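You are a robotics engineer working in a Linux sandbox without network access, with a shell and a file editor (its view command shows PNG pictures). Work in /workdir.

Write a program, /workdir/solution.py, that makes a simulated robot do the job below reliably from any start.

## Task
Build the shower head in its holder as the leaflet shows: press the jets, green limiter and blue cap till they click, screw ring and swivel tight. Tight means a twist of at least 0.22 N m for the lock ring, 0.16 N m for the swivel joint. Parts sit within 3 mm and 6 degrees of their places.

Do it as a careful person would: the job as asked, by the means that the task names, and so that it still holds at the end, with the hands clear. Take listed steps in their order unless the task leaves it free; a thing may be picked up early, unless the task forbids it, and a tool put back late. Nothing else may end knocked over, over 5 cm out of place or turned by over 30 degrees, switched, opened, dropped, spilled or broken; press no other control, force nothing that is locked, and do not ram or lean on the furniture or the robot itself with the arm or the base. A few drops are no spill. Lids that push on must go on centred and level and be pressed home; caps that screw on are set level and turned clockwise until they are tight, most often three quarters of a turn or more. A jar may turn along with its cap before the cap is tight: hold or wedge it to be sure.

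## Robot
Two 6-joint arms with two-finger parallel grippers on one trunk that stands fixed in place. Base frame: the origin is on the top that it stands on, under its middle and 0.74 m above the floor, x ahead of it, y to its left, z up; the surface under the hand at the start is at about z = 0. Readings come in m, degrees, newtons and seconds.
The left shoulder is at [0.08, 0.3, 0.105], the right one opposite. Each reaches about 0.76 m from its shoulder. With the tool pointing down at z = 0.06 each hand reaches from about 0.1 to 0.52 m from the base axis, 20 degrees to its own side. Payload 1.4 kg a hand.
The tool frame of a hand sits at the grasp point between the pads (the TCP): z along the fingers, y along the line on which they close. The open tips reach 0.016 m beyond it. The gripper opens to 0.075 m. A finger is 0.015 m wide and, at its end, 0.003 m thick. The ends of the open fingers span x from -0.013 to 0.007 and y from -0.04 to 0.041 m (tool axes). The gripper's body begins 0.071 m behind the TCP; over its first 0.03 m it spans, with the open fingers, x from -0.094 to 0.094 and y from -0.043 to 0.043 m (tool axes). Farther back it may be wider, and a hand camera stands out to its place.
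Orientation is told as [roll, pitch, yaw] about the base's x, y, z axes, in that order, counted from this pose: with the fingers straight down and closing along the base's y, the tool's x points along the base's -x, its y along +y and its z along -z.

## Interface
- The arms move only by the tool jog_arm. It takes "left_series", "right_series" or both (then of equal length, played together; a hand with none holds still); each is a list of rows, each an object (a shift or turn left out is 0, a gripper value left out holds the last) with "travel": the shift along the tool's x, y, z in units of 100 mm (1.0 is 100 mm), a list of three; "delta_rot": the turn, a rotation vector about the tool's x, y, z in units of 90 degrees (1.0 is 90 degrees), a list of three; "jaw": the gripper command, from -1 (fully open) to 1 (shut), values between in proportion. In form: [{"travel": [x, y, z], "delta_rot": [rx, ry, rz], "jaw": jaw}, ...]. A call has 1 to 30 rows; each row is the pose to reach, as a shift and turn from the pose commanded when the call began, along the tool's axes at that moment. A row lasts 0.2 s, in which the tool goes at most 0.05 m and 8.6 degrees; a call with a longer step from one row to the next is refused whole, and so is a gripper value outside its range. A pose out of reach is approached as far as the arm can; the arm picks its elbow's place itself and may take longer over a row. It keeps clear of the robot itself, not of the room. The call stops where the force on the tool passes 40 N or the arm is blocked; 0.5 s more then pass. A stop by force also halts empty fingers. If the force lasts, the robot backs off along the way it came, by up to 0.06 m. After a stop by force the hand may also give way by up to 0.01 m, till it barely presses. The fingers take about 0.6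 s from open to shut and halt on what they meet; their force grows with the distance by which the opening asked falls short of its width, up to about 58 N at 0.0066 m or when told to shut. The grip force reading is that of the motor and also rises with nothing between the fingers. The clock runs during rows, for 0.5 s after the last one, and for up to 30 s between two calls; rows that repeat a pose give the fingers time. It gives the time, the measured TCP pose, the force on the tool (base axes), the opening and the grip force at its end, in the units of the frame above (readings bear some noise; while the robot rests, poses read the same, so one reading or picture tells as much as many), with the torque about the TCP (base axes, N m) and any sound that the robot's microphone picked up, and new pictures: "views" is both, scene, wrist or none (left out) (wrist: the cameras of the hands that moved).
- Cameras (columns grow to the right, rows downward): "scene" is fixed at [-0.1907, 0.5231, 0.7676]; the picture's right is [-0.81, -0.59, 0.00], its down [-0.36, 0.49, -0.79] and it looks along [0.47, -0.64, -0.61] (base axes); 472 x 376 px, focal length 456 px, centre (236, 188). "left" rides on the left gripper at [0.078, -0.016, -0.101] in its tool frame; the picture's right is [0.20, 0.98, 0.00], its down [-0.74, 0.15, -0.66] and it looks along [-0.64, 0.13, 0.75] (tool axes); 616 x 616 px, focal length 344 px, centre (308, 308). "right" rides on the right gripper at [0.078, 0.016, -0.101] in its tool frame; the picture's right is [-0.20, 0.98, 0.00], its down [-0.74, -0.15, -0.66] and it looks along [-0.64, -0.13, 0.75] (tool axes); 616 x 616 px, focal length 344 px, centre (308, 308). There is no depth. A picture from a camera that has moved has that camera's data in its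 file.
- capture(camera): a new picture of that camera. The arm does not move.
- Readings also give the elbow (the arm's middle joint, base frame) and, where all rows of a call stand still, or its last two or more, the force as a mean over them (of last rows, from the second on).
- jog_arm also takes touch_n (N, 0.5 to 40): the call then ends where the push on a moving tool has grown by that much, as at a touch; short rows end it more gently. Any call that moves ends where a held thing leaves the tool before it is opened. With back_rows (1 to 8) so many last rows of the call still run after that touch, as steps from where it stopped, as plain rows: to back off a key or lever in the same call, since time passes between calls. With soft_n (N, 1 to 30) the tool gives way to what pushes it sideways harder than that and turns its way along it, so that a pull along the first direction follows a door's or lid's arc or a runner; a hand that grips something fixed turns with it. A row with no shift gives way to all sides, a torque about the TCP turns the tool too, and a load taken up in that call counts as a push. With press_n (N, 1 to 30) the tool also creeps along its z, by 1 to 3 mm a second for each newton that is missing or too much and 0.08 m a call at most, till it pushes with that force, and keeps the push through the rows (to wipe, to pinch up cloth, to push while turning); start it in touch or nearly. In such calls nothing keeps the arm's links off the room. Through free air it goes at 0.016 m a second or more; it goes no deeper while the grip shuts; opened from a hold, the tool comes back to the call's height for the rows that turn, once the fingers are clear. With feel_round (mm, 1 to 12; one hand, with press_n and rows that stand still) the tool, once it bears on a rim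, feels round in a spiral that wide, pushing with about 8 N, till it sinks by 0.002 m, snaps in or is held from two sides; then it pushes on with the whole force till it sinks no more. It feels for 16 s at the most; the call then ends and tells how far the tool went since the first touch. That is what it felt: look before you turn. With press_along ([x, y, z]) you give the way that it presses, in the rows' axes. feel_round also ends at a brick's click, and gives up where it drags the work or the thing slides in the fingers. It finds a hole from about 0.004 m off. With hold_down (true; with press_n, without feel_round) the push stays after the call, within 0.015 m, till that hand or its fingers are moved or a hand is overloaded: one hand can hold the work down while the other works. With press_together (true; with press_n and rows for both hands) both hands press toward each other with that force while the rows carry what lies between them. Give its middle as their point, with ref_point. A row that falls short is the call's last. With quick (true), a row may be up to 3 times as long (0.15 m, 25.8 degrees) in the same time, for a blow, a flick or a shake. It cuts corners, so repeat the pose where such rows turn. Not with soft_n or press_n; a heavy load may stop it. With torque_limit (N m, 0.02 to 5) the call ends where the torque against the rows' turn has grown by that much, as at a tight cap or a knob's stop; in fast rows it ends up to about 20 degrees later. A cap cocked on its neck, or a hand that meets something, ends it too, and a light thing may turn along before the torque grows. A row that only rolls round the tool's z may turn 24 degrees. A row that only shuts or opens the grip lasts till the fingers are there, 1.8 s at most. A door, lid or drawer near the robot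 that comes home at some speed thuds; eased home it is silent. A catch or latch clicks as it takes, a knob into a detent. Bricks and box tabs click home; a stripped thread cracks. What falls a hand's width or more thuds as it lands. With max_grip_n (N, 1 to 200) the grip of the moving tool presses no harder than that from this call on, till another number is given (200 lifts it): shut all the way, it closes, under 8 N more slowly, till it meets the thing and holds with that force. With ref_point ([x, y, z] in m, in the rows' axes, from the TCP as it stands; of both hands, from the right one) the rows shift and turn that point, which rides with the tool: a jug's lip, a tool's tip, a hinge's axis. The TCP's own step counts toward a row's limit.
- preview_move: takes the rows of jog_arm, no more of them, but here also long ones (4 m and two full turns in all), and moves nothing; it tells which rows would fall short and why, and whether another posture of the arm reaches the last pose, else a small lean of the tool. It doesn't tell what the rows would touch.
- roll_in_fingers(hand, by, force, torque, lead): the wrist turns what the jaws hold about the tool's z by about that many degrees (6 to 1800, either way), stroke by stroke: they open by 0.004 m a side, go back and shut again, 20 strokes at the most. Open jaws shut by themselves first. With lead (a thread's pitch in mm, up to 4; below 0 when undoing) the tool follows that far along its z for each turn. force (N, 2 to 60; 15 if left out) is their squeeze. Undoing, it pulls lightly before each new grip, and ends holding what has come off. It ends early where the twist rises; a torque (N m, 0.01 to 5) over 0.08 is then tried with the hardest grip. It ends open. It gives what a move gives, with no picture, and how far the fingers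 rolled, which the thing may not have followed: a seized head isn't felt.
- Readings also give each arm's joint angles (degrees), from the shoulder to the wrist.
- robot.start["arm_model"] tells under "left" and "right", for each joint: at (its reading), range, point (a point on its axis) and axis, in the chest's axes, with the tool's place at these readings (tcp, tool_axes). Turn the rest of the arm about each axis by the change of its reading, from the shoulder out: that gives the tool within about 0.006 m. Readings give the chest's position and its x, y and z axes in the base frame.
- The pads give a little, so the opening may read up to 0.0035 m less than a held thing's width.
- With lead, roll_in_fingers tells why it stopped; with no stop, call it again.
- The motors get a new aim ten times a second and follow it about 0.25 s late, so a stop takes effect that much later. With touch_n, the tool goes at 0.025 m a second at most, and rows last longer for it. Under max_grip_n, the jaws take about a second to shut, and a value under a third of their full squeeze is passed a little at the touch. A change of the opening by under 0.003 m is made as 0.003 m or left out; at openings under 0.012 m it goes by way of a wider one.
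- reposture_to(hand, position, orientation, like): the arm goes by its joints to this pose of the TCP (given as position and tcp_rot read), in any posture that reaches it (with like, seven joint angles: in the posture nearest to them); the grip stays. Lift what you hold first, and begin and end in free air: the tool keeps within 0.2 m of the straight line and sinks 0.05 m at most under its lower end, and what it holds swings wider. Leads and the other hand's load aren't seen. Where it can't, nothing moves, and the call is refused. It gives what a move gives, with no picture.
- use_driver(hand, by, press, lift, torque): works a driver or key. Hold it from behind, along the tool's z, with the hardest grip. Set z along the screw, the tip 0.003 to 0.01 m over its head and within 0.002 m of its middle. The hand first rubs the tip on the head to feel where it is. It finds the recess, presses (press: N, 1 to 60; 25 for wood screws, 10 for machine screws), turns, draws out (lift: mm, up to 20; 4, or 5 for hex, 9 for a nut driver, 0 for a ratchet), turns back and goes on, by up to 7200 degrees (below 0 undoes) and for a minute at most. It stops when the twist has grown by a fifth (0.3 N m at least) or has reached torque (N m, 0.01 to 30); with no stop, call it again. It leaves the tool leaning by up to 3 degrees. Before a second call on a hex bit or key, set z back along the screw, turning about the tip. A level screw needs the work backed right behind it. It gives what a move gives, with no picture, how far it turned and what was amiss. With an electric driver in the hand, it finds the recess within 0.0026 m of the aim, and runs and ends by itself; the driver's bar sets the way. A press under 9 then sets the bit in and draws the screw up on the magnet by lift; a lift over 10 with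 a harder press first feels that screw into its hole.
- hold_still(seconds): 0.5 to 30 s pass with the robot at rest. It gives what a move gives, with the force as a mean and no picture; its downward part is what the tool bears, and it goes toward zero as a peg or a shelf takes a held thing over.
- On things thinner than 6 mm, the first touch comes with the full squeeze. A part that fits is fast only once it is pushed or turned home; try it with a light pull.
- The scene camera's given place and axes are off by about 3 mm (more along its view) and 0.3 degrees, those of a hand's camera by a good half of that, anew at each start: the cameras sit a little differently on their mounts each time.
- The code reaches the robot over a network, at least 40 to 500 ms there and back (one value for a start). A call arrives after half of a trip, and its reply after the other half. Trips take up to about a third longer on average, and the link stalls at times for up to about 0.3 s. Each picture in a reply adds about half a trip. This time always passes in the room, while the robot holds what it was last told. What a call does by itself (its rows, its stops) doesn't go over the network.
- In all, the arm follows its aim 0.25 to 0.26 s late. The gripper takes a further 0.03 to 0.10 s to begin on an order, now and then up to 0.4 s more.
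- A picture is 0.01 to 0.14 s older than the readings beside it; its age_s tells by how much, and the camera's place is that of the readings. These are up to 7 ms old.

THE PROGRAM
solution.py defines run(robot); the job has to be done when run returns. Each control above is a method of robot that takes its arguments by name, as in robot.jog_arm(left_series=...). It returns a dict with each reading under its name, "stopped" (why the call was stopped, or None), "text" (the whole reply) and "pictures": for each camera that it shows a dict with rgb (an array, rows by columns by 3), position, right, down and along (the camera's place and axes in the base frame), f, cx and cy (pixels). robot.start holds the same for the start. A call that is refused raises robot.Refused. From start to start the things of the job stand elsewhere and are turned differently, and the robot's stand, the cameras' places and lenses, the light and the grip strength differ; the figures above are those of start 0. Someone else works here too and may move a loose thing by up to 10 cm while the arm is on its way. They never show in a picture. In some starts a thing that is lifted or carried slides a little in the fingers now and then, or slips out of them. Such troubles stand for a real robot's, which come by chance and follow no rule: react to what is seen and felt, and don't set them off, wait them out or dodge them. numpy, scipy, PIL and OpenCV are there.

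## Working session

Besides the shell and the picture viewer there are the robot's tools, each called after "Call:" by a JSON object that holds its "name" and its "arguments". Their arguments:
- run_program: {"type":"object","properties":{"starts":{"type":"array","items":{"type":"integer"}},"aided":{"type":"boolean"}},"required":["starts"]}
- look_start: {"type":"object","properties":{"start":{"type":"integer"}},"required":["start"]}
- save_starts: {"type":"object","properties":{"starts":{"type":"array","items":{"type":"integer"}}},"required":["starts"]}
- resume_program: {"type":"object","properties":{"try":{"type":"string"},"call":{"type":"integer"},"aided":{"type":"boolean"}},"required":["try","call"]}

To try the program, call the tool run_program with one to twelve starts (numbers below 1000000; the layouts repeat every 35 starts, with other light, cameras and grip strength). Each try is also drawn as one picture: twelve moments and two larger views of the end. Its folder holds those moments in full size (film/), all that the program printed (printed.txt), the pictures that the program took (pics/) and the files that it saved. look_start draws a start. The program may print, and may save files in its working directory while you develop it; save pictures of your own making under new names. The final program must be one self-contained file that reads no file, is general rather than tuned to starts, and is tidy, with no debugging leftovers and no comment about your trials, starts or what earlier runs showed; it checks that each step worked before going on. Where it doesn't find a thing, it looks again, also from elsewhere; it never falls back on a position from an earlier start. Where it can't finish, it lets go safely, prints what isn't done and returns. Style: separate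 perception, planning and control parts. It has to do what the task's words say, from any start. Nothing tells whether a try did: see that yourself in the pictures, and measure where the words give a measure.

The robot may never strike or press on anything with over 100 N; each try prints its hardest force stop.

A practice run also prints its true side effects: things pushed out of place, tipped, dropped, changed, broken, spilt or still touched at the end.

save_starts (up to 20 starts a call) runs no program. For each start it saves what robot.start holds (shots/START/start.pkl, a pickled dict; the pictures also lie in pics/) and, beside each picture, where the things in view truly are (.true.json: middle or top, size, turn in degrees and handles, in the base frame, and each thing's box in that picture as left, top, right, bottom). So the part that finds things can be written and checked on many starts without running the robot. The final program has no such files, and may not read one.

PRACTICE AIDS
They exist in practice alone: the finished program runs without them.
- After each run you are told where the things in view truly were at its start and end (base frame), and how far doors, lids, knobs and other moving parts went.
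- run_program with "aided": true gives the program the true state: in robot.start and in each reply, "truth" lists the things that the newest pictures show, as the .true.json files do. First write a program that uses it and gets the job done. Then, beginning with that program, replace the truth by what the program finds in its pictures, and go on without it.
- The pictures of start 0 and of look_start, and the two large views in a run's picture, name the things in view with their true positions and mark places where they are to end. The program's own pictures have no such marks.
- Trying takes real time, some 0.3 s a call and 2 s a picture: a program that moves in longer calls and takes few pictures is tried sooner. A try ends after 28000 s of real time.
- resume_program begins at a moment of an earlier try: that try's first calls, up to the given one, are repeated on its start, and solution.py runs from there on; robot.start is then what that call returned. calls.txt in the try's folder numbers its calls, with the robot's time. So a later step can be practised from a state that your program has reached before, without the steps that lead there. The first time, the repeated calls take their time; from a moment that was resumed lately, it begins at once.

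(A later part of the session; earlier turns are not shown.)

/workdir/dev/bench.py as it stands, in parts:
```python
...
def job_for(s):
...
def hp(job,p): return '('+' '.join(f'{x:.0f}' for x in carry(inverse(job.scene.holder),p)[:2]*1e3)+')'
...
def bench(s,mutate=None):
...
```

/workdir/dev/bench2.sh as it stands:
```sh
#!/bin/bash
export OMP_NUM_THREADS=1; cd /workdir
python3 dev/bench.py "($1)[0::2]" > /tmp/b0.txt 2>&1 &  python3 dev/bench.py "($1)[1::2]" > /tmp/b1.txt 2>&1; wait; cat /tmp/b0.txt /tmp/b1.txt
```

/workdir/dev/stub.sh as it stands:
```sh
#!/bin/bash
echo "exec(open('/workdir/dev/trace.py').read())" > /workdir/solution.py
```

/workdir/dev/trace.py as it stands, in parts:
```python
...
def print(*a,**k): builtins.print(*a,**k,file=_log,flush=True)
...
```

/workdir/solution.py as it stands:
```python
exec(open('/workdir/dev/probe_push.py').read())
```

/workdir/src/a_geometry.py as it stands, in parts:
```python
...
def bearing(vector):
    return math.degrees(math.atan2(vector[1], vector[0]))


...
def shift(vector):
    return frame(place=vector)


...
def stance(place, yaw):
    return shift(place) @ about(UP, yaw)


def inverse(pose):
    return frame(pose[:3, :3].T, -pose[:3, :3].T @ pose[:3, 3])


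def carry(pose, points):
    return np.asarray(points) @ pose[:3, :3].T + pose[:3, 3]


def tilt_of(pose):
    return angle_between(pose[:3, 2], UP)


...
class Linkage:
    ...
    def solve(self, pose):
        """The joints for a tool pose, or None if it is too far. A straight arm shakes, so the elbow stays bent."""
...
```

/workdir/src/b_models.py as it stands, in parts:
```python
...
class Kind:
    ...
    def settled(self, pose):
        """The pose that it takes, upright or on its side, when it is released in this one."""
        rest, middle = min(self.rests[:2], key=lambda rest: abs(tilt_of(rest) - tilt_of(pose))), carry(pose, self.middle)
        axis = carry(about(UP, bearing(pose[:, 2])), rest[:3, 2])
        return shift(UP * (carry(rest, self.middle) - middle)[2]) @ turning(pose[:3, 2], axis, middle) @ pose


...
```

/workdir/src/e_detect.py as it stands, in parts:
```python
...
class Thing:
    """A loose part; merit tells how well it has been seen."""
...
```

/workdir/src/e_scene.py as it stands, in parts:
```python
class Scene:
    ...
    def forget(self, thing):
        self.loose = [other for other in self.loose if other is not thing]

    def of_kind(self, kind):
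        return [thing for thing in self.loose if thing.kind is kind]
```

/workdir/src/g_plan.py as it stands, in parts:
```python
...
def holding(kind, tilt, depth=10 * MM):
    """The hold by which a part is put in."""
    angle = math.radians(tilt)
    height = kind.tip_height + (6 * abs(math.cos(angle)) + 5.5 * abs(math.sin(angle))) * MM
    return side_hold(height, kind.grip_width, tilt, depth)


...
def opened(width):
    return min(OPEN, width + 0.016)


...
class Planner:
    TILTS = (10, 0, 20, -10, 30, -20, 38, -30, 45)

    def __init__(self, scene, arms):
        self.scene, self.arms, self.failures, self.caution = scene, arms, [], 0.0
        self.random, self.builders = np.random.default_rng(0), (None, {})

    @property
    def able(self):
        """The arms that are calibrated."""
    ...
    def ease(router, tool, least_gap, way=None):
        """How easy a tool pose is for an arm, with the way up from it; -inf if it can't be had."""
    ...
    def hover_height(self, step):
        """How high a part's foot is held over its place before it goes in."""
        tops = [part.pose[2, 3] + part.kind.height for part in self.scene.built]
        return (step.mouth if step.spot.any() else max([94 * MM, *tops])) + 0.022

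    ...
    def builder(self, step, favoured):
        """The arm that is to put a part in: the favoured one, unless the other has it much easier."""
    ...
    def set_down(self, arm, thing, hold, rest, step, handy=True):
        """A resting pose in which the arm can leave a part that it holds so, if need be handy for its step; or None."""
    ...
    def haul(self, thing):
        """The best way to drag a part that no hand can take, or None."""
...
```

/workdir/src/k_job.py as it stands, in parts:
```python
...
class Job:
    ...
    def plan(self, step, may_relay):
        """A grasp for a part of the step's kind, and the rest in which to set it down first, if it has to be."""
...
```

```bash
cd /workdir; cat src/j_fit.py src/k_job.py
```

```text
# =============================================================================
# Control: putting a part in
# =============================================================================

class Fitting:
    """One step of the leaflet, from the moment that a hand holds the part.

    mark is the plate's pose as the hand has last seen it; held and yaw tell how the hand comes at the part.
    """

    def __init__(self, hand, step):
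        self.hand, self.step, self.scene, self.planner = hand, step, hand.scene, hand.planner
        self.mark, self.entry, self.held = self.scene.holder @ self.scene.plate, None, None
        self.offset, self.yaw, self.height = np.zeros(3), 0.0, step.free
        self.part = Thing(step.kind, self.mark @ shift(step.spot + UP * step.home))
        self.hover = self.planner.hover_height(step)
        self.left = self.fast = False

    def part_pose(self, height, turn=0.0):
        return stance(carry(self.mark, self.step.spot) + self.offset + UP * height, self.yaw + turn)

    def tool_pose(self, height, turn=0.0):
        return self.part_pose(height, turn) @ inverse(self.held)

    def foot(self):
        """Where the foot of the held part is, from the middle of its place at the level of the bench."""
        return (self.hand.pose @ self.held)[:3, 3] - carry(self.mark, self.step.spot)

    def plan_on(self, held, entry):
        self.held, self.entry, self.offset = held, entry, np.zeros(3)
        self.yaw = entry.yaw + wrapped(bearing(self.mark[:, 0]) - bearing(self.scene.holder[:, 0]))

    # ---- looking

    def sight_mark(self, picture):
        """Finds the plate, which has some play in the holder, by what the part is to be lined up with."""
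        seen = self.hand.calibrate(picture)
        holder, doubt = (self.scene.holder, picture.doubt(self.scene.holder)) if seen is None else (seen, 0)
        body, at = self.step.guide
        guide = Estimate(body, holder @ self.scene.plate @ at, spread((0.6, 0.6, 0.1), (0.05, 0.05, 0.6)) + doubt)
        found = guide.refine(picture, [screen for screen in self.hand.screens()[1:] if screen[0] is not body], 0.4)
        if not found and seen is None:
            return
        top = UP * max(self.step.mouth - at[2, 3], 0)
        place = carry(guide.pose, top) - UP * at[2, 3] - top
        self.mark = stance(place, bearing((guide.pose if body is PLATE else holder @ self.scene.plate)[:, 0]))
        if found and seen is not None and body in (PLATE, STEM):
            plate = inverse(stance(holder[:3, 3], bearing(holder[:, 0]))) @ self.mark
            self.scene.plate = between(self.scene.plate, stance(plate[:3, 3] * (1, 1, 0), bearing(plate[:, 0])), 0.5)

    def look_from_near(self, tool, body, pose, shunned=()):
        """A picture of a body on the holder from near a tool pose."""
        joints = self.planner.vantage(self.hand, tool, body, pose, shunned)
        self.hand.travel(self.hand.joints_for(tool) if joints is None else joints)
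        picture = self.hand.picture()
        if self.hand.load:
            self.hand.watch_load(picture)
        self.sight_mark(picture)
        return picture

    def in_place(self):
        """Looks whether the part sits in its place, fast or not, and notes how high."""
        step, hand, tried = self.step, self.hand, []
        if self.part not in self.scene.built:
            self.scene.built.append(self.part)
        for _ in range(3):
            picture = self.look_from_near(hand.pose, step.kind.body, self.part.pose, tried)
            tried.append(hand.joints)
            expected = self.mark @ shift(step.spot + UP * (step.home if self.fast else self.height))
            part = Estimate(step.kind.body, expected, spread((0.7, 0.7, 2.5), (1, 1, 2)))
            screens = [screen for screen in self.scene.screens() if screen[0] is not part.body]
            if part.refine(picture, screens, 0.3 if step.kind.chrome else 0.45) and part.match.count > 20:
                self.height = (part.pose - self.mark)[2, 3]
                if step.home - 2.5 * MM < self.height < (step.home if self.fast else step.free) + 2.5 * MM:
                    return True
        self.scene.built.remove(self.part)
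        return False

    # ---- putting in

    def line_up(self):
        """Carries the part over its place and measures both."""
        hand, (body, at) = self.hand, self.step.guide
        for count in range(4):
            entry = self.planner.entry(hand, self.step, hand.load.pose)
            if not entry:
                raise Trouble(f"the {self.step.kind.name} can't be put in as it is held")
            self.plan_on(hand.load.pose, entry)
            if count == 0:
                self.look_from_near(self.tool_pose(self.hover), body, self.mark @ at)
                continue
            hand.travel(hand.joints_for(self.tool_pose(self.hover)))
            hand.watch_load(hand.picture())
            if tilt_of(hand.pose @ hand.load.pose) < 4:
                break
        self.plan_on(hand.load.pose, self.entry)

    def enter(self):
        """Dips the part at its place and around it till it passes the rim."""
        hand, step = self.hand, self.step
        depth = min(6 * MM, step.mouth - step.free + 2 * MM)
        rings = [radius * MM * out for radius, count in ((0, 3), (1.1, 6), (2.2, 10))
                 for out in spokes(np.arange(count) * math.tau / count)]
        hand.move_straight(self.tool_pose(step.mouth + 9 * MM))
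        trailing = np.zeros(3)
        for aside in rings:
            self.offset = aside - trailing
            hand.glide_down(self.tool_pose(step.mouth - depth), depth + 5 * MM)
            foot = self.foot()
            if foot[2] < step.mouth - min(3.2 * MM, step.mouth - step.free - 1.2 * MM) or self.clicked():
                self.offset = foot * (1, 1, 0)
                return
            trailing = trailing + 0.5 * (foot - aside) * (1, 1, 0)
            if length(trailing) > 5 * MM:
                break
        self.offset = np.zeros(3)
        raise Trouble(f"the {step.kind.name} doesn't go in")

    def lower(self):
        """Slides the part down as far as it goes freely."""
        hand, step = self.hand, self.step
        if self.foot()[2] > step.free + 6 * MM:
            hand.move_straight(self.tool_pose(step.free + 4 * MM))
        for depth, turn in ((2, 0), (4, 3), (4, -3), (6, 0)):
            if self.foot()[2] < step.free + 1.2 * MM:
                return
            hand.send(hand.aims_for([hand.joints_for(self.tool_pose(step.free - depth * MM, turn))] * 2))
        if self.foot()[2] > step.free + 2.5 * MM:
            raise Trouble(f"the {step.kind.name} sticks on its way down")

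    def leave(self):
        """Opens the fingers and goes up till they are clear of the part."""
        hand, step = self.hand, self.step
        hand.let_go()
        self.left = True
        hand.rise(UP * (self.hover - step.home + (0.01 if step.spot.any() else -0.01)))

    def put_in(self):
        step = self.step
        self.line_up()
        self.hand.sounds.clear()
        self.enter()
        self.lower()
        if step.fixing == "snap":
            self.push(range(9, 25, 3))
        elif step.fixing == "screw":
            self.turn(self.foot()[2], self.entry.stroke)
        self.leave()
        self.fast = step.fixing == "rest" or (step.fixing == "snap" and self.clicked())

    # ---- making fast

    def come_down(self, way):
        """Brings the empty hand down to the part in its place, for holding or for pressing it."""
        hand = self.hand
        hold, entry = self.planner.best_hold(hand, self.step, way)
        hand.opening = hold.width and opened(hold.width)
        self.plan_on(hold.pose, entry)
        above = self.tool_pose(self.height + 0.025)
        hand.travel(hand.joints_for(above))
        picture, kind = hand.picture(), self.step.kind
        self.sight_mark(picture)
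        part = Estimate(kind.body, self.part_pose(self.height), spread((1, 1, 1), (0.5, 0.5, 1)))
        if part.refine(picture, [screen for screen in self.scene.screens() if screen[0] is not kind.body]):
            self.mark = shift((part.pose - self.part_pose(self.height))[:3, 3]) @ self.mark
        hand.move_straight(self.tool_pose(self.height + 0.008))
        hand.approach(self.tool_pose(self.height))

    def secure(self):
        if self.step.fixing == "screw":
            self.screw()
        else:
            self.press_from_above()

    def clicked(self):
        return any("snap" in sound or "click" in sound for sound in self.hand.sounds)

    def push(self, forces):
        """Pushes straight down, harder each time, till the part clicks."""
        hand = self.hand
        joints, point = hand.joints, carry(self.mark, self.step.spot) + UP * self.step.free
        for force in forces:
            if self.clicked() or not hand.send([hand.pressing_down(joints, point, force)] * 2):
                break

    def press_from_above(self):
        """Presses the part with the tips of the shut fingers."""
        hand = self.hand
        self.come_down(pressing)
        hand.glide_down(self.tool_pose(self.height - 6 * MM), 0.006)
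        self.push(range(12, 37, 4))
        hand.relax()
        hand.rise(UP * 0.03)
        hand.grip(opened(self.step.kind.grip_width))
        self.fast = self.clicked()

    def screw(self):
        """Turns the part clockwise, stroke by stroke, till it is tight."""
        hand, step = self.hand, self.step
        self.come_down(holding)
        total = 0.0
        while total < 2200:
            hand.shut_on(Load(step.kind, self.held, step.kind.grip_width))
            self.offset = self.foot() * (1, 1, 0)
            turned, self.fast = self.turn(self.foot()[2], self.entry.stroke)
            if self.fast:
                return self.leave()
            total += turned
            self.height, self.offset = max(self.height - PITCH * turned / 360, step.home), np.zeros(3)
            hand.let_go()
            hand.follow([hand.joints_for(self.tool_pose(self.height + 3 * MM, -back)) for back in np.r_[turned:0:-10, 0]])
            hand.approach(self.tool_pose(self.height), 0.003)
        raise Trouble(f"the {step.kind.name} doesn't get tight")

    def turn(self, height, stroke):
        """One stroke under a light push; gives how far the hand turned and whether the part is tight."""
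        hand = self.hand

        def aims(turns):
            goals = [hand.joints_for(self.tool_pose(height - PITCH * turn / 360, -turn)) for turn in turns]
            return [hand.pushing(aim, self.part_pose(height)[:3, 3], -3 * UP) for aim in hand.aims_for(goals)]

        def turned():
            return wrapped(self.yaw - bearing((hand.pose @ self.held)[:, 0]))

        if hand.send(aims(range(5, stroke + 1, 5)), torque_limit=0.17):
            return turned(), False
        self.offset, twists = self.foot() * (1, 1, 0), []
        for turn in np.arange(turned() + 2, stroke + 6, 2):
            hand.send(aims([turn]) * 2)
            twists.append(hand.torque[2])
            if twists[-1] > self.step.twist + 0.23:
                return turned(), True
            if len(twists) > 5 and max(twists[-4:]) < 0.15:
                break
        return max(turned(), 10), len(twists) > 8 and np.median(twists[-8:]) > self.step.twist + 0.1
# =============================================================================
# Control: the whole job
# =============================================================================

class Job:
    def __init__(self, robot):
        self.robot, self.scene, self.active = robot, Scene(), None
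        self.hands = [Hand(robot, side, self.scene) for side in ("right", "left")]
        self.planner = Planner(self.scene, self.hands)
        self.to_do = list(STEPS)
        for hand in self.hands:
            hand.planner = self.planner

    def overview(self):
        return Picture(self.robot.capture(camera="scene")["pictures"]["scene"], "scene")

    def first_looks(self):
        """Pictures that can be had before anything is known, each with the hand that took it."""
        yield self.overview(), None
        yield Picture(self.robot.start["pictures"]["scene"], "scene"), None
        for swing in (20, 50, 0, 75, -25):
            for hand in self.hands:
                hand.follow([DRAWN_IN + (swing, 0, 0, 0, 0, 0)], look=True)
                yield hand.picture(), hand
            yield self.overview(), None

    def find_fixtures(self):
        scene, pictures = self.scene, []
        for picture, hand in self.first_looks():
            if scene.holder is None:
                scene.holder = find_holder(picture, scene.masks(picture))
            if not hand or (scene.holder is not None and hand.calibrate(picture) is not None):
                pictures.append(picture)
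            if scene.holder is not None:
                leaflet = find_leaflet(pictures, [scene.masks(each) for each in pictures], scene.holder)
                if leaflet is not None:
                    return scene.settle(scene.holder, leaflet)
        raise Trouble("the holder and the leaflet weren't found")

    def get_ready(self):
        for hand in self.hands:
            hand.draw_in()
        self.find_fixtures()
        for hand in self.hands:
            hand.parking = self.planner.parking(hand)
        self.hands.sort(key=lambda hand: length(self.scene.holder[:3, 3] - hand.linkage.root) - 0.03 * hand.linkage.sign)
        for hand in self.hands:
            self.use(hand).get_bearings()
        if not self.planner.able:
            raise Trouble("neither hand sees the holder")
        self.search(lambda: not self.unfound(), None, 10)

    def use(self, hand):
        """Clears the way for a hand."""
        for other in self.hands:
            if other is not hand:
                other.park()
        self.active = hand
        return hand

    def unfound(self):
        kinds = [step.kind for step in self.to_do]
        return [kind for kind in KINDS if len(self.scene.of_kind(kind)) < kinds.count(kind)]

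    def search(self, found, around, views):
        """Looks at those parts of the bench that haven't been seen, first near a place, till found() holds."""
        scene = self.scene
        weights = np.exp(-np.linalg.norm(scene.cells - scene.holder[:3, 3], axis=1) ** 2 / (2 * 0.22 ** 2))
        if around is not None:
            weights += 30 * np.exp(-np.linalg.norm((scene.cells - around)[:, :2], axis=1) ** 2 / (2 * 0.075 ** 2))
        weights *= self.planner.space(STAND_BALLS).distances(scene.cells + UP * 0.005)[1:].min(0) > 0
        for count in range(views):
            if not found() and count % 4 == 1:
                scene.update(self.overview(), self.planner.robot_balls())
            if found():
                break
            wanted = weights.reshape(scene.unseen.shape) * (scene.unseen + 0.02)
            hand, joints = self.planner.search_view(wanted, self.active)
            if hand:
                self.use(hand).opening = OPEN
                hand.travel(joints)
                hand.look()
        return found()

    def plan(self, step, may_relay):
        """A grasp for a part of the step's kind, and the rest in which to set it down first, if it has to be."""
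        things = sorted(self.scene.of_kind(step.kind), key=lambda thing: -thing.merit)
        grasps = [self.planner.direct_grasp(hand, thing, step) for thing in things for hand in self.planner.able]
        best = max(filter(None, grasps), key=lambda grasp: grasp.ease + 4 * (grasp.arm is self.active), default=None)
        if best and (best.ease > 35 or not may_relay):
            return best, None
        for thing in things:
            relay = self.planner.relay(thing, step, 11 if may_relay else 30)
            if relay and not (best and relay[0].ease - tilt_cost(relay[0].hold.tilt) + 18 < best.ease):
                return relay
        return best, None

    def drag_nearer(self, kind):
        for thing in sorted(self.scene.of_kind(kind), key=lambda thing: -thing.merit):
            haul = self.planner.haul(thing)
            if haul:
                return self.use(haul.arm).drag(haul)
            self.scene.forget(thing)
        raise Trouble(f"no {kind.name} lies where it can be taken")

    def fetch(self, step):
        """Gives a hand that holds a part for the step."""
        relays = 0
        for _ in range(12):
            if not self.search(lambda: self.scene.of_kind(step.kind), None, 14):
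                raise Trouble(f"no {step.kind.name} was found")
            grasp, rest = self.plan(step, relays == 0)
            if grasp is None:
                self.drag_nearer(step.kind)
            elif self.use(grasp.arm).take(grasp):
                if rest is None:
                    return grasp.arm
                self.set_down(grasp.arm, rest, step)
                relays += 1
        raise Trouble(f"the {step.kind.name} couldn't be brought to hand")

    def set_down(self, hand, rest, step):
        """Leaves what a hand holds on the bench: in this rest and handy for the step if it can, else anyhow."""
        rests = [rest, *(other for other in step.kind.releases + step.kind.rests[2:] if other is not rest)]
        for _ in range(4):
            poses = (self.planner.set_down(hand, hand.held[0], hand.load, rest, step, handy)
                     for handy in (True, False) for rest in rests)
            pose = next((pose for pose in poses if pose is not None), None)
            if pose is None:
                break
            hand.travel_over(pose @ inverse(hand.load.pose), 0.035)
            hand.watch_load(hand.look())
            gaps = self.planner.router(hand, hand.width, hand.load).gaps(hand.joints_for(pose @ inverse(hand.load.pose)))
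            if gaps[1] > 4 * MM:
                return hand.put_down(pose)
        raise Trouble(f"no spot was found for the {step.kind.name}")

    def free_hands(self, step):
        """Brings the hands back to free air, empty."""
        for hand in self.hands:
            if hand.pose[2, 3] < 0.2:
                hand.rise(UP * HOVER)
            if hand.load:
                self.set_down(hand, step.kind.releases[0], step)

    def carry_out(self, step):
        """Takes a part, puts it in and makes it fast, looking after each of these and mending what went wrong."""
        fitting = trouble = None
        for _ in range(12):
            try:
                if trouble:
                    fitting = None if fitting and fitting.hand.load and not fitting.left else fitting
                    self.free_hands(step)
                if fitting and self.use(fitting.hand) and fitting.in_place():
                    if fitting.fast:
                        return
                    fitting.secure()
                else:
                    if fitting or isinstance(trouble, Missing):
                        self.scene.unseen[:] = True
                        near = trouble.thing.place if isinstance(trouble, Missing) else fitting.part.place
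                        fitting = None
                        self.search(lambda: step.kind not in self.unfound(), near, 8)
                    fitting = Fitting(self.fetch(step), step)
                    fitting.put_in()
                trouble = None
            except Trouble as new_trouble:
                trouble = new_trouble
                self.scene.upset.add(step.kind)
                print(f"Trying again: {trouble}.")
        raise trouble or Trouble(f"the {step.kind.name} doesn't get fast in its place")

    def build(self):
        self.get_ready()
        while self.to_do:
            self.carry_out(self.to_do[0])
            self.to_do.pop(0)

    def finish(self):
        for hand in self.hands:
            hand.park()


def run(robot):
    job = Job(robot)
    try:
        job.build()
        print("The shower head is built.")
    except Trouble as trouble:
        print(f"Giving up: {trouble}. Not done: {', '.join(step.kind.name for step in job.to_do)}.")
    job.finish()
```

```bash
cd /workdir; cat dev/bench.py; dev/stub.sh; cat dev/trace.py; cat dev/sum.sh
```

```text
"""offline planner check from the true layouts: bench.py LAYOUTS [moves]"""
exec(open('/workdir/dev/harness.py').read())
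class Fake:
    class Refused(Exception): pass
    def __init__(s,start): s.start=pickle.load(open(f'/workdir/shots/{start}/start.pkl','rb'))
def job_for(s):
    job=Job(Fake(s)); T=all_truth(s); S=job.scene
    H=[t for t in T if t['name']=='shower face plate'][0]; L=[t for t in T if t['name']=='leaflet'][0]
    S.settle(stance((*H['centre'][:2],0),H['yaw']+90),stance((*L['centre'][:2],0),L['yaw']+90))
    for t in T:
        k=KIND.get(t['name'])
        if k: S.loose.append(Thing(k,stance((*t['centre'][:2],0),t['yaw'])@k.rests[1 if k is SWIVEL else 0],20))
    for h in job.hands: h.calibration.views=[0]*5; h.joints=DRAWN_IN
    for h in job.hands: h.parking=h.joints=job.planner.parking(h)
    job.hands.sort(key=lambda hand: length(S.holder[:3,3]-hand.linkage.root)-0.03*hand.linkage.sign)
    job.builder=job.active=job.hands[0]
    return job
def hp(job,p): return '('+' '.join(f'{x:.0f}' for x in carry(inverse(job.scene.holder),p)[:2]*1e3)+')'
def play(job,step):
    S,P=job.scene,job.planner; out=''
    for relays in range(5):
        grasp,rest=job.plan(step,relays==0)
        if grasp is None:
            th=S.of_kind(step.kind)[0]; h=P.haul(th)
            if not h: raise Trouble('no haul after '+out)
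            out+=f'H{h.arm.side[0]}{180-tilt_of(h.tool):.0f}/{h.ease:.0f}{(h.way[:2]*1e3).round()} '; th.pose=shift(h.way)@th.pose; continue
        job.active=grasp.arm; th=grasp.thing
        out+=f"{grasp.arm.side[0]}{grasp.hold.tilt:.0f}{'e'*int(grasp.hold.width==th.kind.height)}/{grasp.ease:.0f}"
        S.forget(th)
        if rest is None: return out
        pose=P.set_down(grasp.arm,th,grasp.hold,rest,step)
        if pose is None: raise Trouble('no spot')
        out+=f'>{tilt_of(rest):.0f} '; S.loose.append(Thing(th.kind,th.kind.settled(pose),20))
    raise Trouble('loops')
def bench(s,mutate=None):
    job=job_for(s); S=job.scene; line_=[]; bad=[]
    if mutate: mutate(job)
    for step in STEPS:
        if S.of_kind(step.kind):
            t0=time.time(); where=' '.join(hp(job,t.place)+(f'/{tilt_of(t.pose):.0f}@{bearing(t.pose[:,2]):.0f}' if not t.upright else '') for t in S.of_kind(step.kind))
            try: line_.append(play(job,step))
            except Trouble as e: line_.append('FAIL'); bad.append(f'{step.kind.name} {where} {e}'[:110]); [S.forget(t) for t in S.of_kind(step.kind)[:1]]
            if time.time()-t0>12: line_[-1]+=f'[{time.time()-t0:.0f}s]'
        S.built.append(Thing(step.kind,S.holder@shift(step.spot+UP*step.home)))
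    return line_,bad
if __name__=='__main__':
    for s in eval(sys.argv[1]):
        l,b=bench(s); print(s,' | '.join(l),*['\n     '+x for x in b],flush=True)
"""dev-only tracing around the real program"""
exec(open('/workdir/dev/harness.py').read())
import builtins,traceback,functools
_log=open('log.txt','w')
def print(*a,**k): builtins.print(*a,**k,file=_log,flush=True)
class Rec:
    def __init__(s,robot,first=0):
        s._r=robot; s.start=robot.start; s.Refused=robot.Refused; s.n=first; s.truth=[]; s.f=open('calls.pkl','wb'); s.keep('start',{},robot.start)
    def keep(s,name,kw,r):
        d=dict(r); d['pictures']={c:{**p,'rgb':cv2.imencode('.png',p['rgb'],[cv2.IMWRITE_PNG_COMPRESSION,1])[1]} for c,p in (r.get('pictures') or {}).items()}
        pickle.dump((s.n,name,kw,d),s.f); s.f.flush(); s.last=r
        if r.get('pictures') and 'truth' in r: s.truth=r['truth']
        e=extra(r) if name in('jog_arm','reposture_to') else ''
        if e and e!='heard: snap' and 'torque grew' not in e: print(f'      #{s.n} !! {e[:230]}')
    def __getattr__(s,name):
        if name.startswith('__'): raise AttributeError(name)
        def call(**kw):
            try: r=getattr(s._r,name)(**kw)
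            except s.Refused as e:
                pickle.dump((s.n+.5,name,kw,{'refused':str(e),'pictures':{},'text':''}),s.f); print(f'      #{s.n} !! refused {name} {e}'); raise
            s.n+=1; s.keep(name,kw,r); return r
        return call
REC=None; JOB=None
def V(v,n=1): return '('+' '.join(f'{x:.{n}f}' for x in v)+')'
def after(cls,name,fn):
    old=getattr(cls,name)
    @functools.wraps(old)
    def new(self,*a,**k):
        t=time.process_time(); r=old(self,*a,**k); s=fn(self,r,*a,**k); t=time.process_time()-t
        if s: print(f'#{REC.n} {name} {s}'+(f' [{t:.0f}s]' if t>3 else ''))
        return r
    setattr(cls,name,new)
def tr(kind,place,r=.03):
    T=[t for t in REC.truth if KIND.get(t['name']) is kind and length(np.array(t['centre'][:2])-place[:2])<r]
    return ' '.join(f"T{V(carry(inverse(JOB.scene.holder),np.array(t['centre']))*1e3,0)}/{t.get('tilt')}" for t in T[:2])
def hp(p): return V(carry(inverse(JOB.scene.holder),p)*1e3,0)
def held_s(h): return f'{V(h[:3,3]*1e3)} ax{V(h[:2,2]*57.3)}'
QUAL=[]
_locate=locate
def locate(*a,**k): m=_locate(*a,**k); QUAL.append(m); return m
def q(i=-1): return f'q{QUAL[i].quality:.2f}/{QUAL[i].count}'
after(Scene,'settle',lambda s,r,*a:f'holder {V(s.holder[:2,3]*1e3,0)} {bearing(s.holder[:,0]):.1f} leaflet {hp(s.leaflet[:3,3])}')
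after(Hand,'get_bearings',lambda s,r:f'{s.side} views {len(s.calibration.views)} off {V(np.degrees(s.calibration.values[:6]))} loose {len(s.scene.loose)}')
after(Job,'search',lambda s,r,f,a,n:(f'{bool(r)} '+' '.join(f'{t.kind.name[:3]}{hp(t.place)}{t.merit:.0f}' for t in s.scene.loose)) if n!=14 else None)
after(Job,'plan',lambda s,r,st,*a:r[0] and f'{st.kind.name} {hp(r[0].thing.place)} tilt0 {tilt_of(r[0].thing.pose):.0f} by {r[0].arm.side} tilt {r[0].hold.tilt:.0f} w {r[0].hold.width*1e3:.0f} ease {r[0].ease:.1f} '+('direct' if r[1] is None else f'relay to {tilt_of(r[1]):.0f}'))
after(Planner,'haul',lambda s,r,t:r and f'{t.kind.name} {hp(t.place)} by {r.arm.side} lean {180-tilt_of(r.tool):.0f} ease {r.ease:.0f} way {hp(t.place+r.way)}')
after(Hand,'drag',lambda s,r,h:' '.join(f'{t.kind.name[:3]}{hp(t.place)}{t.merit:.0f}/{tilt_of(t.pose):.0f} {tr(t.kind,t.place,.15)}' for t in s.scene.of_kind(h.thing.kind)))
after(Hand,'hover_over',lambda s,r,g:'REPLAN' if r[0] is None else None)
after(Hand,'close_on',lambda s,r,*a:f'{held_s(s.load.pose)} {q()} w {s.width}')
def _wl(old):
    def new(s,p):
        h=s.load.pose; old(s,p); d=inverse(h)@s.load.pose
        print(f'#{REC.n}   load {held_s(s.load.pose)} d{V((s.load.pose-h)[:3,3]*1e3)} {angle_between(d[:3,2],UP):.1f}deg {q(-4)} {max(m.quality for m in QUAL[-3:]):.2f} w {s.width}')
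    return new
Hand.watch_load=_wl(Hand.watch_load)
after(Hand,'put_down',lambda s,r,p:f'{hp(p[:3,3])} now '+' '.join(f'{t.kind.name[:3]}{hp(t.place)}{t.merit:.0f}/{tilt_of(t.pose):.0f} {tr(t.kind,t.place)}' for t in s.scene.loose if length(t.place-p[:3,3])<.06))
after(Fitting,'line_up',lambda s,r:f'yaw {wrapped(s.yaw-bearing(s.mark[:3,3]-s.hand.linkage.root)):.0f} stroke {s.entry.stroke} ease {s.entry.ease:.1f}')
PECKS=[]; FIT=[None]
def _enter(old):
    def new(s):
        PECKS.clear(); FIT[0]=s
        try: old(s)
        finally: FIT[0]=None; print(f'#{REC.n} enter',*PECKS)
    return new
Fitting.enter=_enter(Fitting.enter)
after(Arm,'glide_down',lambda s,r,*a:FIT[0] and PECKS.append(V((FIT[0].foot()-UP*FIT[0].step.mouth)*1e3)))
after(Fitting,'lower',lambda s,r:f'{V((s.foot()-UP*s.step.free)*1e3)}' if abs(s.foot()[2]-s.step.free)>.0012 else None)
after(Fitting,'push',lambda s,r,f:f'{s.clicked()} F {s.hand.reply[s.hand.side+"_contact_force"]} {V((s.foot()-UP*s.step.home)*1e3)}')
TW=[]
_note=Arm.note
def _n(s,r): _note(s,r); TW.append(s.torque[2])
Arm.note=_n
def _turn(old):
    def new(s,*a):
        TW.clear(); r=old(s,*a); print(f'#{REC.n}   turn {r[0]:.0f} {r[1]} {V((s.foot()-UP*s.step.home)*1e3)} w {s.hand.width} T {V(TW,2)}'); return r
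    return new
Fitting.turn=_turn(Fitting.turn)
after(Fitting,'in_place',lambda s,r:f'{s.step.kind.name} {r} fast {s.fast} h {(s.height-s.step.home)*1e3:.1f} {q()} {tr(s.step.kind,carry(s.mark,s.step.spot),.02)}')
after(Fitting,'sight_mark',lambda s,r,p:f'holder {q(-2)} guide {q()} mark {V(carry(inverse(s.scene.holder),s.mark[:3,3])*1e3)} plate {V(s.scene.plate[:2,3]*1e3)} {bearing(s.scene.plate[:,0]):.1f}')
after(Fitting,'come_down',lambda s,r,*a:f'tilt {180-tilt_of(s.held):.0f} stroke {s.entry.stroke} {q()} mark {V(carry(inverse(s.scene.holder),s.mark[:3,3])*1e3)}')
_run=run
def _init(old):
    def new(s,robot): global JOB; JOB=s; old(s,robot)
    return new
Job.__init__=_init(Job.__init__)
def run(robot):
    global REC
    REC=Rec(robot); t=time.process_time()
    try: _run(REC)
    except Exception: print(traceback.format_exc())
    print(f'cpu {time.process_time()-t:.0f}')
#!/bin/bash
# summary of runs with the given prefix
for d in /workdir/runs/$1*; do echo "== $(basename $d): $(tail -1 $d/calls.txt | cut -c1-40)"; grep -E "Trying|Giving|Traceback|Error|is built|!!|^cpu" $d/log.txt | cut -c1-${2:-200}; done
```

```bash
cd /workdir; time dev/bench2.sh '11,34'
```

```text
11 l38/39 | r30/41 | r24/25>0 r45/28 | Hl50/4[-12. -43.] r52/18>0 l45/24 | l0/25>0 l38/23 | Hl70/15[-87.  23.] Hl55/31[-120.    0.] l45/25[80s] | Hr60/34[-145.  -39.] r45/24 | l24/25>0 l45/31 | FAIL[220s] | r0/26>0 l45/26 | l16/24>0 l45/24 
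     swivel (124 27)/92@136 loops
34 l0/45 | r30/42 | l0/26>0 r45/30 | l24/24>0 l-10/37 | l0/25>0 l30/32 | l56/21>0 l30/33 | Hr65/33[-117. -117.] r45/25 | l38/36 | r-54/25>0 l38/40 | r0/26>0 l38/37 | l8/24>0 l38/33
real	5m30.967s
user	6m17.049s
sys	0m0.198s
```

```bash
cd /workdir; export OMP_NUM_THREADS=1; cat > tmp/sw11.py <<'E'
import sys; sys.argv=['x']
src=open('/workdir/dev/bench.py').read().split("if __name__")[0]
exec(src)
job=job_for(11); S,P=job.scene,job.planner
for step in STEPS[:8]:
    for t in S.of_kind(step.kind)[:1]: S.forget(t)
    S.built.append(Thing(step.kind,S.holder@shift(step.spot+UP*step.home)))
step=STEPS[8]
print([(t.kind.name,hp(job,t.place)) for t in S.loose])
for relays in range(4):
    t0=time.time(); grasp,rest=job.plan(step,relays==0)
    th=S.of_kind(step.kind)[0]
    if grasp is None:
        h=P.haul(th); print('haul',h and (h.arm.side,180-tilt_of(h.tool),h.ease,h.way),time.time()-t0)
        if not h: break
        th.pose=shift(h.way)@th.pose; continue
    print(grasp.arm.side,grasp.hold.tilt,grasp.hold.width,grasp.ease,rest is not None and tilt_of(rest),time.time()-t0)
    S.forget(th); job.active=grasp.arm
    if rest is None: break
    pose=P.set_down(grasp.arm,th,grasp.hold,rest,step); S.loose.append(Thing(th.kind,th.kind.settled(pose),20)); print(' ->',hp(job,S.loose[-1].place),tilt_of(pose),P.builder(step,grasp.arm).side,P.builders[1].values())
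E
time python3 tmp/sw11.py
```

```text
[('filter', '(-215 167)'), ('swivel', '(124 27)'), ('cap', '(-38 199)')]
left -72 0.03 22.02625702051385 92.0 16.302541732788086
 -> (-50 350) 92.0 right dict_values([-inf, -inf])
right 0 0.054 25.344312290811626 92.0 42.14984440803528
 -> (-50 350) 92.0 right dict_values([-inf, -inf])
right 0 0.054 25.98984950050672 92.0 38.537243366241455
 -> (-50 350) 92.0 right dict_values([-inf, -inf])
right 0 0.054 25.98984950050672 92.0 42.56784725189209
 -> (-50 350) 92.0 right dict_values([-inf, -inf])
real	2m20.861s
user	2m20.725s
sys	0m0.080s
```

```bash
cd /workdir; export OMP_NUM_THREADS=1; cat > tmp/sw11.py <<'E'
import sys; sys.argv=['x']
src=open('/workdir/dev/bench.py').read().split("if __name__")[0]
exec(src)
job=job_for(11); S,P=job.scene,job.planner
for step in STEPS[:8]:
    for t in S.of_kind(step.kind)[:1]: S.forget(t)
    S.built.append(Thing(step.kind,S.holder@shift(step.spot+UP*step.home)))
for step in (STEPS[6],STEPS[8]):
  print(step.kind.name, S.holder[:3,3], P.hover_height(step))
  for arm in P.able:
    router=P.router(arm,(step.kind.grip_width,opened(step.kind.grip_width)))
    for tilt in (30,38,45,52,60):
        held=holding(step.kind,tilt).pose; spot=carry(S.holder,step.spot)+UP*step.home; rise=P.hover_height(step)-step.home
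        b=bearing(spot-arm.linkage.root); out=[]
        for y in range(-40,41,10):
            tool=stance(spot,b+y)@inverse(held)
            js=[arm.calibration.solve(shift(UP*r)@tool) for r in (0,rise)]
            out.append('/'.join('-' if j is None else f'{j[2]-13.76:.0f}' for j in js)+f':{P.ease(router,tool,.0003,UP*rise):.0f}')
        print(arm.side,tilt,*out)
E
time python3 tmp/sw11.py
```

```text
lock ring [0.56 0.01 0.  ] 0.126
right 30 -/-:-inf -/-:-inf -/-:-inf 17/-:-inf 17/-:-inf 17/-:-inf -/-:-inf -/-:-inf -/-:-inf
right 38 17/-:-inf 22/-:-inf 31/17:-inf 36/17:-inf 37/17:-inf 36/17:-inf 31/17:-inf 22/-:-inf 17/-:-inf
right 45 33/17:-inf 44/24:-inf 50/34:-inf 53/38:-inf 54/40:-inf 53/38:-inf 50/34:-inf 44/24:-inf 33/17:-inf
right 52 48/32:-inf 57/45:-inf 63/52:-inf 67/55:-inf 68/57:-inf 67/55:-inf 63/52:-inf 57/45:-inf 48/32:-inf
right 60 61/50:-inf 70/60:-inf 75/66:-inf 79/70:-inf 80/71:-inf 79/70:-inf 75/66:-inf 70/60:-inf 61/50:-inf
left 30 -/-:-inf 17/-:-inf 17/-:-inf 17/-:-inf 17/-:-inf 17/-:-inf 17/-:-inf 17/-:-inf -/-:-inf
left 38 18/-:-inf 31/17:-inf 38/17:-inf 42/19:-inf 43/21:-inf 42/19:-inf 38/17:-inf 31/17:-inf 18/-:-inf
left 45 39/17:-inf 49/32:-inf 55/40:-inf 58/44:-inf 59/45:-inf 58/44:-inf 55/40:-inf 49/32:-inf 39/17:-inf
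left 52 53/39:-inf 62/50:-inf 67/56:-inf 70/60:-inf 71/61:-inf 70/60:-inf 67/56:-inf 62/50:-inf 53/39:-inf
left 60 65/55:-inf 73/64:-inf 79/70:-inf 82/73:-inf 83/74:-inf 82/73:-inf 79/70:-inf 73/64:-inf 65/55:-inf
swivel [0.56 0.01 0.  ] 0.126
right 30 -/-:-inf -/-:-inf -/-:-inf -/-:-inf -/-:-inf -/-:-inf -/-:-inf -/-:-inf -/-:-inf
right 38 -/-:-inf 17/-:-inf 17/-:-inf 17/-:-inf 17/-:-inf 17/-:-inf 17/-:-inf 17/-:-inf -/-:-inf
right 45 17/-:-inf 27/17:-inf 36/17:-inf 41/23:-inf 42/25:-inf 41/23:-inf 36/17:-inf 27/17:-inf 17/-:-inf
right 52 35/17:-inf 46/33:19 53/42:21 57/46:22 58/47:23 57/46:22 53/42:21 46/33:19 35/17:-inf
right 60 52/41:18 62/52:21 68/59:23 71/63:24 72/64:25 71/63:24 68/59:23 62/52:21 52/41:18
left 30 -/-:-inf -/-:-inf -/-:-inf -/-:-inf -/-:-inf -/-:-inf -/-:-inf -/-:-inf -/-:-inf
left 38 -/-:-inf 17/-:-inf 17/-:-inf 23/17:-inf 25/17:-inf 23/17:-inf 17/-:-inf 17/-:-inf -/-:-inf
left 45 20/-:-inf 35/17:-inf 42/25:-inf 46/31:20 47/33:21 46/31:20 42/25:-inf 35/17:-inf 20/-:-inf
left 52 41/24:-inf 51/39:19 58/47:21 61/51:23 62/52:24 61/51:23 58/47:21 51/39:19 41/24:-inf
left 60 56/46:19 65/56:22 71/63:23 74/66:24 76/68:25 74/66:24 71/63:23 65/56:22 56/46:19
real	0m0.858s
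user	0m0.784s
sys	0m0.049s
```

```bash
cd /workdir; export OMP_NUM_THREADS=1; sed -i 's/TILTS = (10, 0, 20, -10, 30, -20, 38, -30, 45)/TILTS = (10, 0, 20, -10, 30, -20, 38, -30, 45, 52)/' src/g_plan.py; time dev/bench2.sh '11,34,8,14'
```

```text
11 l38/39 | r30/41 | r24/25>0 r45/28 | Hl50/4[-12. -43.] r52/18>0 l45/24 | l0/25>0 l38/23 | Hl70/15[-87.  23.] l52/17 | Hr60/34[-145.  -39.] r45/24 | l24/25>0 l45/31 | l-72/22>16 l52/30 | r0/26>0 r52/28 | r8/24>0 r52/24
8 l10/49 | l0/47 | l0/45 | l10/47 | l10/41 | l10/43 | l20/42 | l10/48 | r-54/22>0 r20/51 | r20/43 | l30/37
34 l0/45 | r30/42 | l0/26>0 r45/30 | l24/24>0 l-10/37 | l0/25>0 l30/32 | l52/20 | Hr65/33[-117. -117.] r45/25 | l38/36 | r-54/25>0 l38/40 | r0/26>0 l38/37 | l8/24>0 l38/33
14 r10/50 | r0/50 | r0/44 | r-10/36 | l8/26>0 r10/40 | r30/35 | r10/49 | r10/48 | r-48/23>0 r20/52 | r30/41 | l0/25>0 r20/43
real	1m22.013s
user	2m33.342s
sys	0m0.212s
```

Call:
{"name": "run_program", "arguments": {"starts": [11,46,69,8], "aided": true}}

```text
start 11: the program ran to its end; ended at 1831 s after 832 calls; force stops 0; side effects: none; picture: runs/047_start11/film.png
truly, at the start (base frame, m): water spreader middle [0.355, 0.159, 0.007], turned 37.0 degrees; back shell middle [0.787, 0.077, 0.024], turned 178.0 degrees; grit filter middle [0.391, -0.205, 0.011], turned 167.0 degrees; jet insert middle [0.416, -0.096, 0.01], turned -144.0 degrees; jet insert middle [0.262, -0.192, 0.01], turned 178.0 degrees; jet insert middle [0.691, 0.003, 0.01], turned 170.0 degrees; jet insert middle [0.468, -0.115, 0.01], turned 158.0 degrees; lock ring middle [0.733, -0.116, 0.006], turned 129.0 degrees; flow limiter middle [0.438, 0.012, 0.008], turned 116.0 degrees; swivel joint middle [0.531, 0.134,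 0.016], turned 136.0 degrees; dust cap middle [0.359, -0.028, 0.009], turned -134.0 degrees; leaflet middle [0.644, 0.287, 0.133], turned -3.0 degrees; shower face plate middle [0.558, 0.01, 0.053], turned 0.0 degrees
truly, at the end (base frame, m): back shell middle [0.558, 0.01, 0.044], turned 178.0 degrees; lock ring middle [0.558, 0.01, 0.074], turned 149.0 degrees; swivel joint middle [0.558, 0.01, 0.111], turned -70.0 degrees; dust cap middle [0.558, 0.01, 0.142], turned -148.0 degrees

start 46: the program ran to its end; ended at 1690 s after 862 calls; force stops 0; side effects: none; picture: runs/047_start46/film.png
truly, at the start (base frame, m): water spreader middle [0.355, 0.159, 0.007], turned 37.0 degrees; back shell middle [0.787, 0.077, 0.024], turned 178.0 degrees; grit filter middle [0.391, -0.205, 0.011], turned 167.0 degrees; jet insert middle [0.416, -0.096, 0.01], turned -144.0 degrees; jet insert middle [0.262, -0.192, 0.01], turned 178.0 degrees; jet insert middle [0.691, 0.003, 0.01], turned 170.0 degrees; jet insert middle [0.468, -0.115, 0.01], turned 158.0 degrees; lock ring middle [0.733, -0.116, 0.006], turned 129.0 degrees; flow limiter middle [0.438, 0.012, 0.008], turned 116.0 degrees; swivel joint middle [0.531, 0.134, 0.016], turned 136.0 degrees; dust cap middle [0.359, -0.028, 0.009], turned -134.0 degrees; leaflet middle [0.645, 0.287, 0.133], turned -3.0 degrees; shower face plate middle [0.558, 0.01, 0.053], turned 0.0 degrees
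truly, at the end (base frame, m): back shell middle [0.558, 0.01, 0.044], turned 179.0 degrees; lock ring middle [0.558, 0.01, 0.074], turned 156.0 degrees; swivel joint middle [0.558, 0.01, 0.111], turned -90.0 degrees; dust cap middle [0.558, 0.01, 0.142], turned -147.0 degrees

start 69: the program ran to its end; ended at 1605 s after 668 calls; force stops 0; side effects: none; picture: runs/047_start69/film.png
truly, at the start (base frame, m): water spreader middle [0.221, 0.089, 0.007], turned 45.0 degrees; back shell middle [0.685, 0.094, 0.024], turned -90.0 degrees; grit filter middle [0.259, -0.118, 0.011], turned -22.0 degrees; jet insert middle [0.391, 0.135, 0.01], turned 47.0 degrees; jet insert middle [0.384, -0.107, 0.01], turned 4.0 degrees; jet insert middle [0.335, 0.123, 0.01], turned 100.0 degrees; jet insert middle [0.397, 0.003, 0.01], turned 11.0 degrees; lock ring middle [0.735, -0.034, 0.006], turned -127.0 degrees; flow limiter middle [0.62, 0.185, 0.008], turned -13.0 degrees; swivel joint middle [0.513, -0.127, 0.016], turned -165.0 degrees; dust cap middle [0.156, -0.078, 0.009], turned 20.0 degrees; shower face plate middle [0.508, 0.06, 0.053], turned 0.0 degrees; leaflet middle [0.591, 0.316, 0.133], turned 0.0 degrees
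truly, at the end (base frame, m): back shell middle [0.508, 0.06, 0.044], turned -91.0 degrees; lock ring middle [0.508, 0.06, 0.074], turned -46.0 degrees; swivel joint middle [0.508, 0.06, 0.111], turned -141.0 degrees; dust cap middle [0.508, 0.06, 0.142], turned 54.0 degrees

start 8: the program ran to its end; ended at 1019 s after 426 calls; force stops 0; side effects: none; picture: runs/047_start8/film.png
truly, at the start (base frame, m): water spreader middle [0.328, 0.21, 0.007], turned 39.0 degrees; back shell middle [0.148, 0.117, 0.024], turned -140.0 degrees; grit filter middle [0.379, -0.078, 0.011], turned 126.0 degrees; jet insert middle [0.487, 0.323, 0.01], turned 51.0 degrees; jet insert middle [0.435, 0.18, 0.01], turned 107.0 degrees; jet insert middle [0.355, 0.353, 0.01], turned -73.0 degrees; jet insert middle [0.496, 0.252, 0.01], turned 4.0 degrees; lock ring middle [0.449, -0.02, 0.006], turned -59.0 degrees; flow limiter middle [0.102, -0.113, 0.008], turned -21.0 degrees; swivel joint middle [0.231, -0.208, 0.016], turned 148.0 degrees; dust cap middle [0.569, 0.153, 0.009], turned 77.0 degrees; leaflet middle [0.513, -0.172, 0.133], turned -131.0 degrees; shower face plate middle [0.319, 0.022, 0.053], turned -135.0 degrees
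truly, at the end (base frame, m): back shell middle [0.32, 0.022, 0.044], turned -136.0 degrees; lock ring middle [0.319, 0.022, 0.074], turned 0.0 degrees; swivel joint middle [0.319, 0.022, 0.111], turned -47.0 degrees; dust cap middle [0.319, 0.022, 0.142], turned 44.0 degrees
```

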